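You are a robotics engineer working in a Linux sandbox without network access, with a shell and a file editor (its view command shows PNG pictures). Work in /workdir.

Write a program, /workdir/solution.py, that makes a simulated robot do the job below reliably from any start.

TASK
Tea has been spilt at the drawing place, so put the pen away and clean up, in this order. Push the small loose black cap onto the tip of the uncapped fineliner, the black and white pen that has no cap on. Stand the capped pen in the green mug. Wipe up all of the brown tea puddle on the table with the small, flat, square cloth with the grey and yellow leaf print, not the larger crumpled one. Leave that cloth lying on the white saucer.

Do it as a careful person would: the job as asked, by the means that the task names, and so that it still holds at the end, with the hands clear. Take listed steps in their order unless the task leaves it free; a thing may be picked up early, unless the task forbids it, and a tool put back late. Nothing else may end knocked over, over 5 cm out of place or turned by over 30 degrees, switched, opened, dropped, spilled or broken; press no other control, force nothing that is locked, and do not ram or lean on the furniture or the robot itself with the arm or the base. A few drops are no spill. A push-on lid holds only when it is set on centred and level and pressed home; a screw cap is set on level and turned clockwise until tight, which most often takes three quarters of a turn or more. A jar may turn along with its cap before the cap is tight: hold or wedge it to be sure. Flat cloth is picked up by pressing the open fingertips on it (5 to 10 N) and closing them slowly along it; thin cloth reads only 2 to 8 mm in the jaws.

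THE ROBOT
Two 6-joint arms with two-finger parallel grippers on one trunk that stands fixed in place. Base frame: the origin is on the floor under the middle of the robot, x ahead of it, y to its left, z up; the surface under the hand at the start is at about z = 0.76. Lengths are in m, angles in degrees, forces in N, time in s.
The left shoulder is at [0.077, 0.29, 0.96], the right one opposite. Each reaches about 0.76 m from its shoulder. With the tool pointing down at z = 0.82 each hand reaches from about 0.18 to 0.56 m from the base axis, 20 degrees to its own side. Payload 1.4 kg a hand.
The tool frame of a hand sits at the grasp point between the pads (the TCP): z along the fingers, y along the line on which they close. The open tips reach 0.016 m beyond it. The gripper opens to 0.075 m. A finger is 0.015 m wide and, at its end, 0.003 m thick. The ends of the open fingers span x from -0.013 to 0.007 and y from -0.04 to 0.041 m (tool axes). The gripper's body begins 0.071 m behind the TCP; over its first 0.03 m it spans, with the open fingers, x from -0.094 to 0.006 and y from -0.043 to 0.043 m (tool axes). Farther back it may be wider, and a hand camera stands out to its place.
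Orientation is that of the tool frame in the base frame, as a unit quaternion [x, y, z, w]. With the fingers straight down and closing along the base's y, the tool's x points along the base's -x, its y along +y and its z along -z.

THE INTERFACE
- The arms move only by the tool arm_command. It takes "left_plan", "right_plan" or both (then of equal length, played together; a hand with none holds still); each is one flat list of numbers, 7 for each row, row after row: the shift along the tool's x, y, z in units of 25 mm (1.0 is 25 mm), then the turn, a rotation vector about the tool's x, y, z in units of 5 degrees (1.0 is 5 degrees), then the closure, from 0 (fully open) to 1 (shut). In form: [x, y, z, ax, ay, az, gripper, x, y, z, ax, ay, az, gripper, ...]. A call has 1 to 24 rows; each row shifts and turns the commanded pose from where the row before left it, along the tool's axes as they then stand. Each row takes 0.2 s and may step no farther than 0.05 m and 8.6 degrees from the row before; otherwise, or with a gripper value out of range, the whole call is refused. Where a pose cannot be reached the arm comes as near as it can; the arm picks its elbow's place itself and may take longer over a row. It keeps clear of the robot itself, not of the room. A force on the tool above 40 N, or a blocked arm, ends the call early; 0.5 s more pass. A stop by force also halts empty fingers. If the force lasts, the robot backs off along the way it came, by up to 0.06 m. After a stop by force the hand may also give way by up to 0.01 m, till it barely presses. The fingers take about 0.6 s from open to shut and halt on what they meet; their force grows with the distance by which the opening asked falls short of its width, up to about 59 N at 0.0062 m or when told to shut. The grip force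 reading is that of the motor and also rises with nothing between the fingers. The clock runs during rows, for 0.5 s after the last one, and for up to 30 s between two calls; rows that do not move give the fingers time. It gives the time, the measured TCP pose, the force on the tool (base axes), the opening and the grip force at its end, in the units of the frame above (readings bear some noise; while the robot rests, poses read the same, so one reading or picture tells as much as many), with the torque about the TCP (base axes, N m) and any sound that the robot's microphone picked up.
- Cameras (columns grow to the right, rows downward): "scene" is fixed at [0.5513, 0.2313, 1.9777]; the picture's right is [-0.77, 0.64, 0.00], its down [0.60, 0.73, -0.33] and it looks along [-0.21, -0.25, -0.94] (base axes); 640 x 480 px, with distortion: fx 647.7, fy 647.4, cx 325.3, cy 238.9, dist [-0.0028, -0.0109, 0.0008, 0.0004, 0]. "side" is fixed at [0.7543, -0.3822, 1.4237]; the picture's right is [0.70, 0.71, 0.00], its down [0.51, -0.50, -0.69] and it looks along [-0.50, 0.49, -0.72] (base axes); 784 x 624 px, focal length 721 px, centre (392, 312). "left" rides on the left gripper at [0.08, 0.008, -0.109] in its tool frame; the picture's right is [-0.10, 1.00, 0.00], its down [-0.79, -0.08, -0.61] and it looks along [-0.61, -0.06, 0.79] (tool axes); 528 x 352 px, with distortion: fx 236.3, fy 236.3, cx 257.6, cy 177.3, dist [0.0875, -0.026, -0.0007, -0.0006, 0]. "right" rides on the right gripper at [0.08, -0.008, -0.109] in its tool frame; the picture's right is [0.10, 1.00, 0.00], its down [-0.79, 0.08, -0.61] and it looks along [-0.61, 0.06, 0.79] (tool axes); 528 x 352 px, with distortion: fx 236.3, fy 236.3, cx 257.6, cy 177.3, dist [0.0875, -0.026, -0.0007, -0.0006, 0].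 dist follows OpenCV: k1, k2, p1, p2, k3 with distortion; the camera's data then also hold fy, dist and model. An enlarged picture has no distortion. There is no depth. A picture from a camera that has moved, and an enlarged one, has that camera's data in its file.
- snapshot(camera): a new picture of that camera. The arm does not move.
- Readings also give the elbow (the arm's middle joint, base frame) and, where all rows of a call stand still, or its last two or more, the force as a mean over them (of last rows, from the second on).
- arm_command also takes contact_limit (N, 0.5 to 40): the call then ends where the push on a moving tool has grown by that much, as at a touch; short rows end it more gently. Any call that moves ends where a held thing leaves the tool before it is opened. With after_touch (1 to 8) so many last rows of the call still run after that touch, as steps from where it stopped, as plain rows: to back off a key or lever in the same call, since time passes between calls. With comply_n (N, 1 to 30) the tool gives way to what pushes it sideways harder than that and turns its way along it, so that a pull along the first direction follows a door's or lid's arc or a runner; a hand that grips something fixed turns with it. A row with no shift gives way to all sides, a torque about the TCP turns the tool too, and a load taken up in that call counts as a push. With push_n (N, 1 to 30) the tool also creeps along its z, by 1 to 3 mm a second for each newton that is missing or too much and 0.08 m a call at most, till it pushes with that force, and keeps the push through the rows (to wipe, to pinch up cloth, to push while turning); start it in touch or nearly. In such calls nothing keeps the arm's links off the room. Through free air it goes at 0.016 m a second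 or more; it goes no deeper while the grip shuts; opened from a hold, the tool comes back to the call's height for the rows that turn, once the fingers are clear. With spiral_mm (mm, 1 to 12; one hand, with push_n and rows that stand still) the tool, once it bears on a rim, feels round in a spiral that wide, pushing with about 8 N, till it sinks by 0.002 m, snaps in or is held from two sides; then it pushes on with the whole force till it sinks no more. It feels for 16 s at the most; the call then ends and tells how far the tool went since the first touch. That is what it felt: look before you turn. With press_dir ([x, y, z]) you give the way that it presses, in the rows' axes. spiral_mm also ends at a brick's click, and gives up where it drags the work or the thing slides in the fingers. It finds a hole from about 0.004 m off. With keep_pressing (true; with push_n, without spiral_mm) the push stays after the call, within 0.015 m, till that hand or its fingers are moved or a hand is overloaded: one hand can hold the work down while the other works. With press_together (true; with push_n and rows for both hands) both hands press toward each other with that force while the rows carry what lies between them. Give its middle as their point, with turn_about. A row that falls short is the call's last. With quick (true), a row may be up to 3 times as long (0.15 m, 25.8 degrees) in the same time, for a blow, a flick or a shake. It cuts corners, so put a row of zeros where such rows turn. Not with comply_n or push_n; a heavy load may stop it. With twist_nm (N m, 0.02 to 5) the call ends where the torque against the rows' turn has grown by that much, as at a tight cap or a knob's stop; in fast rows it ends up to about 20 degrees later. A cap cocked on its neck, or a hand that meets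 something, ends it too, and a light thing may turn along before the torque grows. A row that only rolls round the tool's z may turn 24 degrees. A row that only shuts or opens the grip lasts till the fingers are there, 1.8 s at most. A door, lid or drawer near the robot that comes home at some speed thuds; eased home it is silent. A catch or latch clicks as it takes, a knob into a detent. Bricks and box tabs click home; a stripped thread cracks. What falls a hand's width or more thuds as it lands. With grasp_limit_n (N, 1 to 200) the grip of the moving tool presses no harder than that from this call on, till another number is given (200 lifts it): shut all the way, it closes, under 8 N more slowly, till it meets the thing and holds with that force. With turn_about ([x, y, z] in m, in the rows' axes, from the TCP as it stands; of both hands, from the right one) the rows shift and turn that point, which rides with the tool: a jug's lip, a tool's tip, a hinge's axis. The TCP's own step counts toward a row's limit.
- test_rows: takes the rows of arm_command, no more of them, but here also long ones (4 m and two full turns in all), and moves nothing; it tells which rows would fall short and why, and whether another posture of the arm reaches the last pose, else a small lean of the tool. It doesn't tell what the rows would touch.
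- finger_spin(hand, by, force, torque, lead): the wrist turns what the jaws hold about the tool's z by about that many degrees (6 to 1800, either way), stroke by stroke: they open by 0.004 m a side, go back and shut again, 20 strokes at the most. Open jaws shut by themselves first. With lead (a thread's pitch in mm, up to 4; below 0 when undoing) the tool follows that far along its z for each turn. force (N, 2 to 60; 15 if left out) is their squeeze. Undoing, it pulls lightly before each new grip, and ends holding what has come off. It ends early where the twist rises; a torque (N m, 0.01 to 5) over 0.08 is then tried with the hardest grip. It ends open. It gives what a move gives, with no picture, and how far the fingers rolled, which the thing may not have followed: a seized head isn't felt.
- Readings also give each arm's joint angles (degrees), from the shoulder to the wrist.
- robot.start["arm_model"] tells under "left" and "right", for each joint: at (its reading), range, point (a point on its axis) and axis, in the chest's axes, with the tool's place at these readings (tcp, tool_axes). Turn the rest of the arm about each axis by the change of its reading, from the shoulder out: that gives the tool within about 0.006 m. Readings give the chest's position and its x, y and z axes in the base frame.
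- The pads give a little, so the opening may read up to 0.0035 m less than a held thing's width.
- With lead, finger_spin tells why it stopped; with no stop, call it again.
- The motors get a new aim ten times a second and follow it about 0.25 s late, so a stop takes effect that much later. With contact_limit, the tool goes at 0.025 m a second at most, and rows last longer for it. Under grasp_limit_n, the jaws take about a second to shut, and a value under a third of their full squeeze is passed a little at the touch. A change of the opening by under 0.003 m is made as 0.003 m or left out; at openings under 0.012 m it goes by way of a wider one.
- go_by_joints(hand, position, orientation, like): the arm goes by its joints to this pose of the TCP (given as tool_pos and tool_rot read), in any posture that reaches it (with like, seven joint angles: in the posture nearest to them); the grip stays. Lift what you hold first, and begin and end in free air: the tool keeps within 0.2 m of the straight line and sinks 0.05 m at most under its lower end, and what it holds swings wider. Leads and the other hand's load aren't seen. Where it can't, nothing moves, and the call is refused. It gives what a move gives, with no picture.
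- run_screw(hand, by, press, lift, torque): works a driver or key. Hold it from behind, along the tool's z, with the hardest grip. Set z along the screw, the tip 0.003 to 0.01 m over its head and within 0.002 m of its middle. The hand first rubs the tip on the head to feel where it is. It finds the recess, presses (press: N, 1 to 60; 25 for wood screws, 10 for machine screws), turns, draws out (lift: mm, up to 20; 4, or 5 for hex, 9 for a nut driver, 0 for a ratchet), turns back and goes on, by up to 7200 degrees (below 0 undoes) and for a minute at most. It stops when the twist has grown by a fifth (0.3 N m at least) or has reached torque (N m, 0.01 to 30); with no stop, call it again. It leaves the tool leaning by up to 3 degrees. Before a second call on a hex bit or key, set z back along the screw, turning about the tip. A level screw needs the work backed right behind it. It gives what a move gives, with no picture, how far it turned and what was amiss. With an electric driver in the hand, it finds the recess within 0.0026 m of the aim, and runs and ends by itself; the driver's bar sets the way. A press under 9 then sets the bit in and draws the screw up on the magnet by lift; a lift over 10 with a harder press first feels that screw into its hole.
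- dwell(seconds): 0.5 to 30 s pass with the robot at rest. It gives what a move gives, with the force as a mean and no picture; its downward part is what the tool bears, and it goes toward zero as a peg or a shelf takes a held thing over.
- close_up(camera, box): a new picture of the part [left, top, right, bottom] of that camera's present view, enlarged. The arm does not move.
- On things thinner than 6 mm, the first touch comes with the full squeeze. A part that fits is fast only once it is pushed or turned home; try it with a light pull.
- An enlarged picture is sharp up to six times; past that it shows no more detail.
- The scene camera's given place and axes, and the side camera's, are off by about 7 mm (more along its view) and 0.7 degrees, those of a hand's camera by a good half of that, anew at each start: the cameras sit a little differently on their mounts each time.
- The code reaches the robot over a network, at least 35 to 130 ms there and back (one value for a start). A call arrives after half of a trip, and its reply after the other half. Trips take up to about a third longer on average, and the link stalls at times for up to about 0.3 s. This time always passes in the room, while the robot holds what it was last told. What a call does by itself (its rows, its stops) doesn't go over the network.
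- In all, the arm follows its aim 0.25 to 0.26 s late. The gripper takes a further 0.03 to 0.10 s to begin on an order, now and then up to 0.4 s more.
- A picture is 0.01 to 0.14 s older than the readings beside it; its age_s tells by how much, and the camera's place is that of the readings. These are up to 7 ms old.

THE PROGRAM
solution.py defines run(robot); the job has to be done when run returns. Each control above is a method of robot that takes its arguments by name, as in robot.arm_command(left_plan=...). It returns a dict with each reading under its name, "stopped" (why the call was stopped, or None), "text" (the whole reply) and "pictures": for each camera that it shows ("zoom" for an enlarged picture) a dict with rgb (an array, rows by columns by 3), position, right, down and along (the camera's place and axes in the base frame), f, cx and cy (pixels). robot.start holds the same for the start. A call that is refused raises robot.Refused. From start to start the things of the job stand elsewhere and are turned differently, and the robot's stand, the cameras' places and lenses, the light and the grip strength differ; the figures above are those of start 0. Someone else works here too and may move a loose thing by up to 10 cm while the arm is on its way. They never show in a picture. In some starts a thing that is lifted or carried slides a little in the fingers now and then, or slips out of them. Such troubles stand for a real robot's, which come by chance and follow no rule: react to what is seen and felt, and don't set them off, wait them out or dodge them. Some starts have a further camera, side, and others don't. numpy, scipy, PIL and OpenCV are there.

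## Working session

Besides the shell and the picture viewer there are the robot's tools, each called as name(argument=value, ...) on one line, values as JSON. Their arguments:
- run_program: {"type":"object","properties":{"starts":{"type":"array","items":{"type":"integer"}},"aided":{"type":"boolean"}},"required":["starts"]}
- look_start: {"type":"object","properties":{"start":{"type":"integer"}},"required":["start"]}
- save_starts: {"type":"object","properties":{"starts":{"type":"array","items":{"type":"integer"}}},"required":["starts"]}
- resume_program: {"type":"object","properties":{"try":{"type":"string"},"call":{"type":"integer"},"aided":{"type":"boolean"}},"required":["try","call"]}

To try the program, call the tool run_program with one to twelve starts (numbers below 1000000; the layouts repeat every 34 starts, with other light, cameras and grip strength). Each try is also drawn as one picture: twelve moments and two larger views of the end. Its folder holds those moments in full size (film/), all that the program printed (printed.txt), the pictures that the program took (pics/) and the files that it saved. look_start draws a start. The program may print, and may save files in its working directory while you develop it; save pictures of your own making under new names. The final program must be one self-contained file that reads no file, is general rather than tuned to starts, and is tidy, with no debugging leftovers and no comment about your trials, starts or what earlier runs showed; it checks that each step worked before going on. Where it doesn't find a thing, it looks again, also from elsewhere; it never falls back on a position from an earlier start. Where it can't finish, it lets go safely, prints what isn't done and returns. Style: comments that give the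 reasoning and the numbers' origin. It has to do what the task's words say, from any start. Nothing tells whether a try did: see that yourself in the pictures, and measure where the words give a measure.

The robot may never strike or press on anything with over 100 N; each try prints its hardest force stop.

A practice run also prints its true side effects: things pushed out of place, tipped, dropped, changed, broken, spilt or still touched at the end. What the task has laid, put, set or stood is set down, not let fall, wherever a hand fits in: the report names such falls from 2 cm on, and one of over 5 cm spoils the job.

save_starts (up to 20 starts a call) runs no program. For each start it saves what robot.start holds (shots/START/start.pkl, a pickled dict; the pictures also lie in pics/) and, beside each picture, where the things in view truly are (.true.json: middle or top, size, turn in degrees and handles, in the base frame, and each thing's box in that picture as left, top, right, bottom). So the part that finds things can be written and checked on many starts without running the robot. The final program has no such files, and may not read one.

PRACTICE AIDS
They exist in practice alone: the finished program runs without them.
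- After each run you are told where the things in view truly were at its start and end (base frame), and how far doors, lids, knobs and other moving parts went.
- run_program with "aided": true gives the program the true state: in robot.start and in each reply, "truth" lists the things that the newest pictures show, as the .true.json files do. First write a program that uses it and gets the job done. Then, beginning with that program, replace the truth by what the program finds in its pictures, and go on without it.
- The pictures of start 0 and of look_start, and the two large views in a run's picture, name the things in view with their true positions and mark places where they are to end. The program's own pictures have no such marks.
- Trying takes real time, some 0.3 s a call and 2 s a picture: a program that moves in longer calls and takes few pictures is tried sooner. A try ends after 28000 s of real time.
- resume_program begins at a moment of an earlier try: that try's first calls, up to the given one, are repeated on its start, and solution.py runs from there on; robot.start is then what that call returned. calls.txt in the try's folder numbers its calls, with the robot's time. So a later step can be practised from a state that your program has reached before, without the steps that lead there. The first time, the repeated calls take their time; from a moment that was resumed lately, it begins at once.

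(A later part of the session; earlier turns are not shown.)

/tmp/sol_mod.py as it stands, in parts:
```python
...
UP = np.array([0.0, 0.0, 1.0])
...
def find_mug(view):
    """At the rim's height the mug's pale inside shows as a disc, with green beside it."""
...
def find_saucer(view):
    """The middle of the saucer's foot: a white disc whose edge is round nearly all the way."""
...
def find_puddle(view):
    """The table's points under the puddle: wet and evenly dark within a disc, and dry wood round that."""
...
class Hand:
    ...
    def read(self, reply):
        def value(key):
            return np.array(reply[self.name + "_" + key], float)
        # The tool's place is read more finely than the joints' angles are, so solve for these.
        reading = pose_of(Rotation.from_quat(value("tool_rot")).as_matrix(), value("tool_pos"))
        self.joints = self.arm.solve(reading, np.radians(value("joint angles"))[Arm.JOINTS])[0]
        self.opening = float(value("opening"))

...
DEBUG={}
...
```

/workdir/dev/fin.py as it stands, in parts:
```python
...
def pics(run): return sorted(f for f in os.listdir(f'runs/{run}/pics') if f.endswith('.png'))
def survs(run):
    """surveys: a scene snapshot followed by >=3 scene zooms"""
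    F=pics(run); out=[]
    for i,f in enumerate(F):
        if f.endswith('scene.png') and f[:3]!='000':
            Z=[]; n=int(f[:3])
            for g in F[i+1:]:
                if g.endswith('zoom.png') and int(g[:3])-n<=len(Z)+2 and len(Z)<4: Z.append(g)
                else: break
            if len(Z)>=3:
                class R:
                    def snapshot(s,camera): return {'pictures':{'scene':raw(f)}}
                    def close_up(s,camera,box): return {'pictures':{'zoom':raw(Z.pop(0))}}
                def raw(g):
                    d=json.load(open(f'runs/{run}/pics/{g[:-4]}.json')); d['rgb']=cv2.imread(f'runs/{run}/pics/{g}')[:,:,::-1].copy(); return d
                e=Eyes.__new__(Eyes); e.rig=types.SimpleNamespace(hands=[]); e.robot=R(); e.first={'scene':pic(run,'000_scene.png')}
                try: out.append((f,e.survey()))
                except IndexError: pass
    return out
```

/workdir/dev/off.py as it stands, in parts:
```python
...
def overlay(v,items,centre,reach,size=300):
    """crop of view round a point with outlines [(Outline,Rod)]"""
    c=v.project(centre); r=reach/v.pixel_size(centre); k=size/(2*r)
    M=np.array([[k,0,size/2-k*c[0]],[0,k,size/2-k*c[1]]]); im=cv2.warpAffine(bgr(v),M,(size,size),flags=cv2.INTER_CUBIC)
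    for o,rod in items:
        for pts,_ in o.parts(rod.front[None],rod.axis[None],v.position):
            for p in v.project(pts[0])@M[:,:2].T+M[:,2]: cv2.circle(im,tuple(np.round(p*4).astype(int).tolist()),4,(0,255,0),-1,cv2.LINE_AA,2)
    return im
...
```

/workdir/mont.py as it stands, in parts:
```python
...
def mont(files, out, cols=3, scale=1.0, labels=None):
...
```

View /workdir/v/a.png

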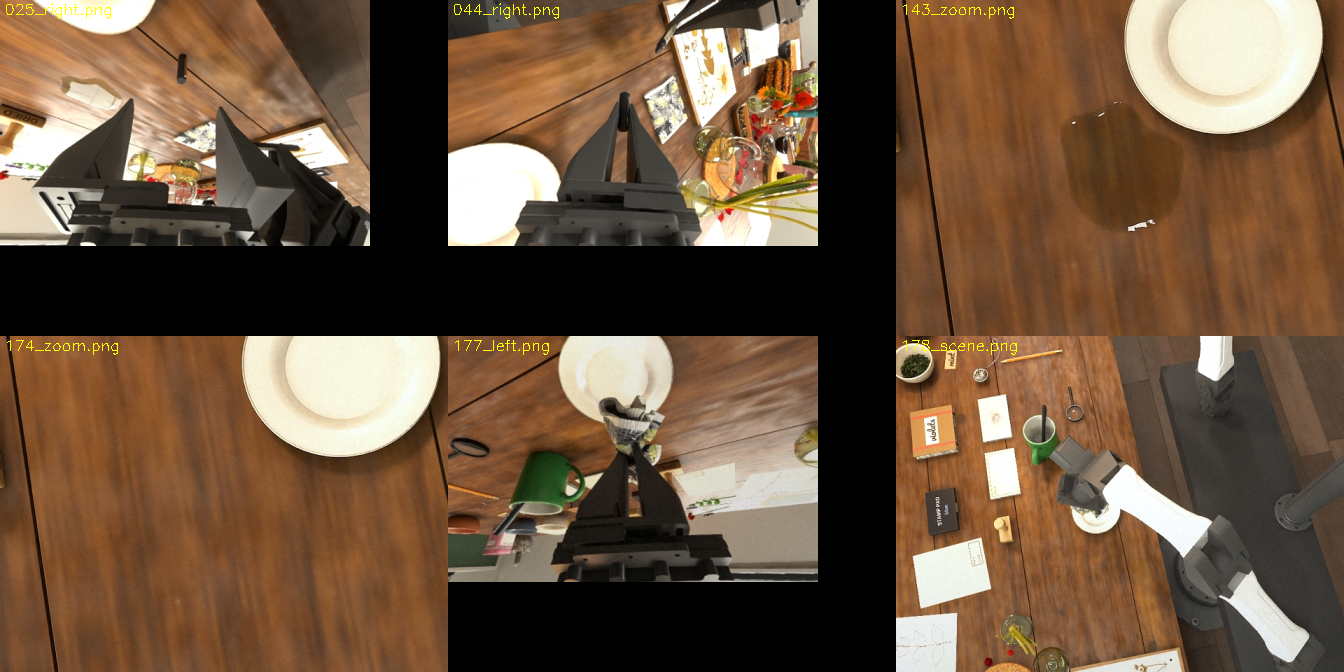

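```bash
cd /workdir && cat > dev/ends2.py <<'EOF'
# per final-build run: puddle before / after, mug and saucer at the end
exec(open('/workdir/dev/fin.py').read())
ims=[];lab=[]
for run in sorted(r for r in os.listdir('runs') if r[:3] in sys.argv[1:]):
    S=survs(run); v0,v1=S[0][1],S[-1][1]
    P=find_puddle(v0); p=P.mean(0); m=find_mug(v1); s=find_saucer(v1)
    if s is None: s=find_saucer(v0)
    print(run,len(S),S[-1][0],'puddle at end',None if find_puddle(v1) is None else 'SEEN',round(float(max(a*b for _,a,b in DEBUG['cands'])),2))
    ims+=[overlay(v0,[],p,0.075,190),overlay(v1,[],p,0.075,190),overlay(v1,[],m.foot+0.09*UP,0.085,190),overlay(v1,[],s,0.075,190)]; lab+=[run[9:],'','','']
mont(ims,'v/a.png',8,labels=lab)
EOF
python3 dev/ends2.py 027
```

```text
027_start159176 4 195_scene.png puddle at end None 0.14
027_start340563 2 166_scene.png puddle at end None 0.18
027_start415002 2 174_scene.png puddle at end None 0.17
027_start562913 2 209_scene.png puddle at end None 0.07Traceback (most recent call last):
  File "/workdir/dev/ends2.py", line 5, in <module>
    S=survs(run); v0,v1=S[0][1],S[-1][1]
                        ~^^^
IndexError: list index out of range
```

```bash
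cd /workdir && ls runs/027_start612097/pics | grep png | tr '\n' ' '; sed -i 's/ and len(Z)<4: Z.append/ and len(Z)<9: Z.append/' dev/fin.py && python3 dev/ends2.py 027
```

```text
000_left.png 000_right.png 000_scene.png 000_side.png 004_scene.png 005_zoom.png 006_zoom.png 007_zoom.png 008_zoom.png 009_zoom.png 010_zoom.png 013_left.png 014_scene.png 017_left.png 027_right.png 028_scene.png 030_right.png 045_right.png 046_scene.png 048_left.png 050_zoom.png 052_zoom.png 061_zoom.png 062_zoom.png 065_zoom.png 066_zoom.png 072_zoom.png 073_zoom.png 077_zoom.png 078_zoom.png 080_zoom.png 082_zoom.png 099_right.png 100_scene.png 104_right.png 105_scene.png 111_zoom.png 114_right.png 115_scene.png 122_right.png 123_scene.png 131_zoom.png 134_right.png 135_scene.png 146_zoom.png 148_right.png 149_scene.png 162_zoom.png 164_right.png 165_scene.png 167_right.png 168_scene.png 173_scene.png 174_zoom.png 175_zoom.png 176_zoom.png 177_zoom.png 178_zoom.png 179_zoom.png 180_zoom.png 027_start159176 4 195_scene.png puddle at end None 0.14
027_start340563 2 166_scene.png puddle at end None 0.18
027_start415002 2 174_scene.png puddle at end None 0.17
027_start562913 2 209_scene.png puddle at end None 0.07
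027_start612097 2 173_scene.png puddle at end None 0.14
027_start61816 2 167_scene.png puddle at end None 0.12
027_start683554 2 166_scene.png puddle at end None 0.1
027_start76954 2 170_scene.png puddle at end None 0.03
027_start862168 2 161_scene.png puddle at end None 0.13
027_start954893 2 178_scene.png puddle at end None 0.18
027_start994908 2 172_scene.png puddle at end None 0.14
027_start99702 2 167_scene.png puddle at end None 0.03
```

View /workdir/v/a.png

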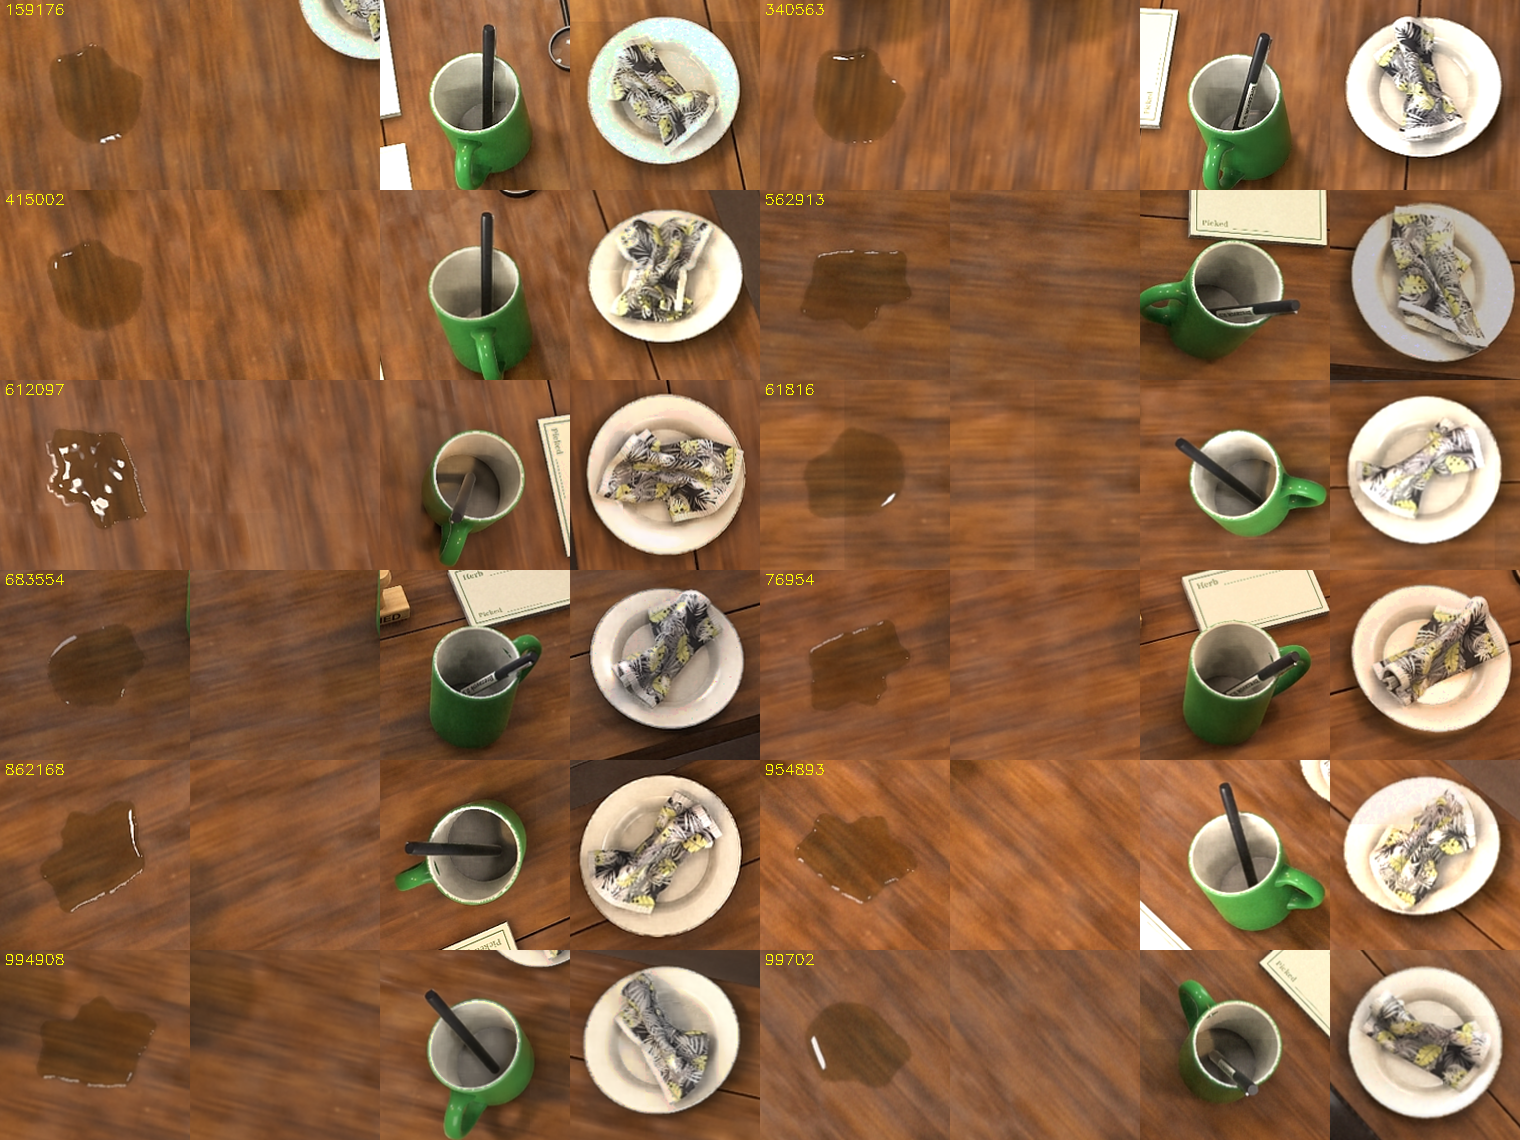

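```bash
cd /workdir && cp solution.py bak/final_027.py && cp -r src bak/src_027 && ls runs/027_start562913/pics | grep png | tr '\n' ' '; echo; cat > dev/t41.py <<'EOF'
exec(open('/workdir/dev/fin.py').read())
run=sys.argv[1]; lo,hi=int(sys.argv[2]),int(sys.argv[3])
F=[f for f in pics(run) if lo<=int(f[:3])<=hi and (len(sys.argv)<5 or sys.argv[4] in f)]
mont([cv2.resize(cv2.imread(f'runs/{run}/pics/{f}'),(260,190),interpolation=cv2.INTER_AREA) for f in F],'v/a.png',6,labels=F)
EOF
python3 dev/t41.py 027_start562913 45 125 zoom
```

```text
000_left.png 000_right.png 000_scene.png 000_side.png 004_scene.png 005_zoom.png 006_zoom.png 007_zoom.png 008_zoom.png 011_left.png 012_scene.png 016_left.png 027_right.png 028_scene.png 030_right.png 046_right.png 047_scene.png 049_left.png 051_zoom.png 052_zoom.png 062_zoom.png 063_zoom.png 070_zoom.png 071_zoom.png 073_zoom.png 074_zoom.png 078_zoom.png 079_zoom.png 081_zoom.png 083_zoom.png 085_zoom.png 086_zoom.png 089_zoom.png 090_zoom.png 100_zoom.png 101_zoom.png 106_zoom.png 107_zoom.png 111_zoom.png 112_zoom.png 115_zoom.png 116_zoom.png 119_zoom.png 120_zoom.png 139_right.png 140_scene.png 144_right.png 145_scene.png 150_zoom.png 155_right.png 156_scene.png 158_right.png 159_scene.png 167_zoom.png 170_right.png 171_scene.png 182_zoom.png 184_right.png 185_scene.png 198_zoom.png 200_right.png 201_scene.png 203_right.png 204_scene.png 209_scene.png 210_zoom.png 211_zoom.png 212_zoom.png 213_zoom.png 214_zoom.png 
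```

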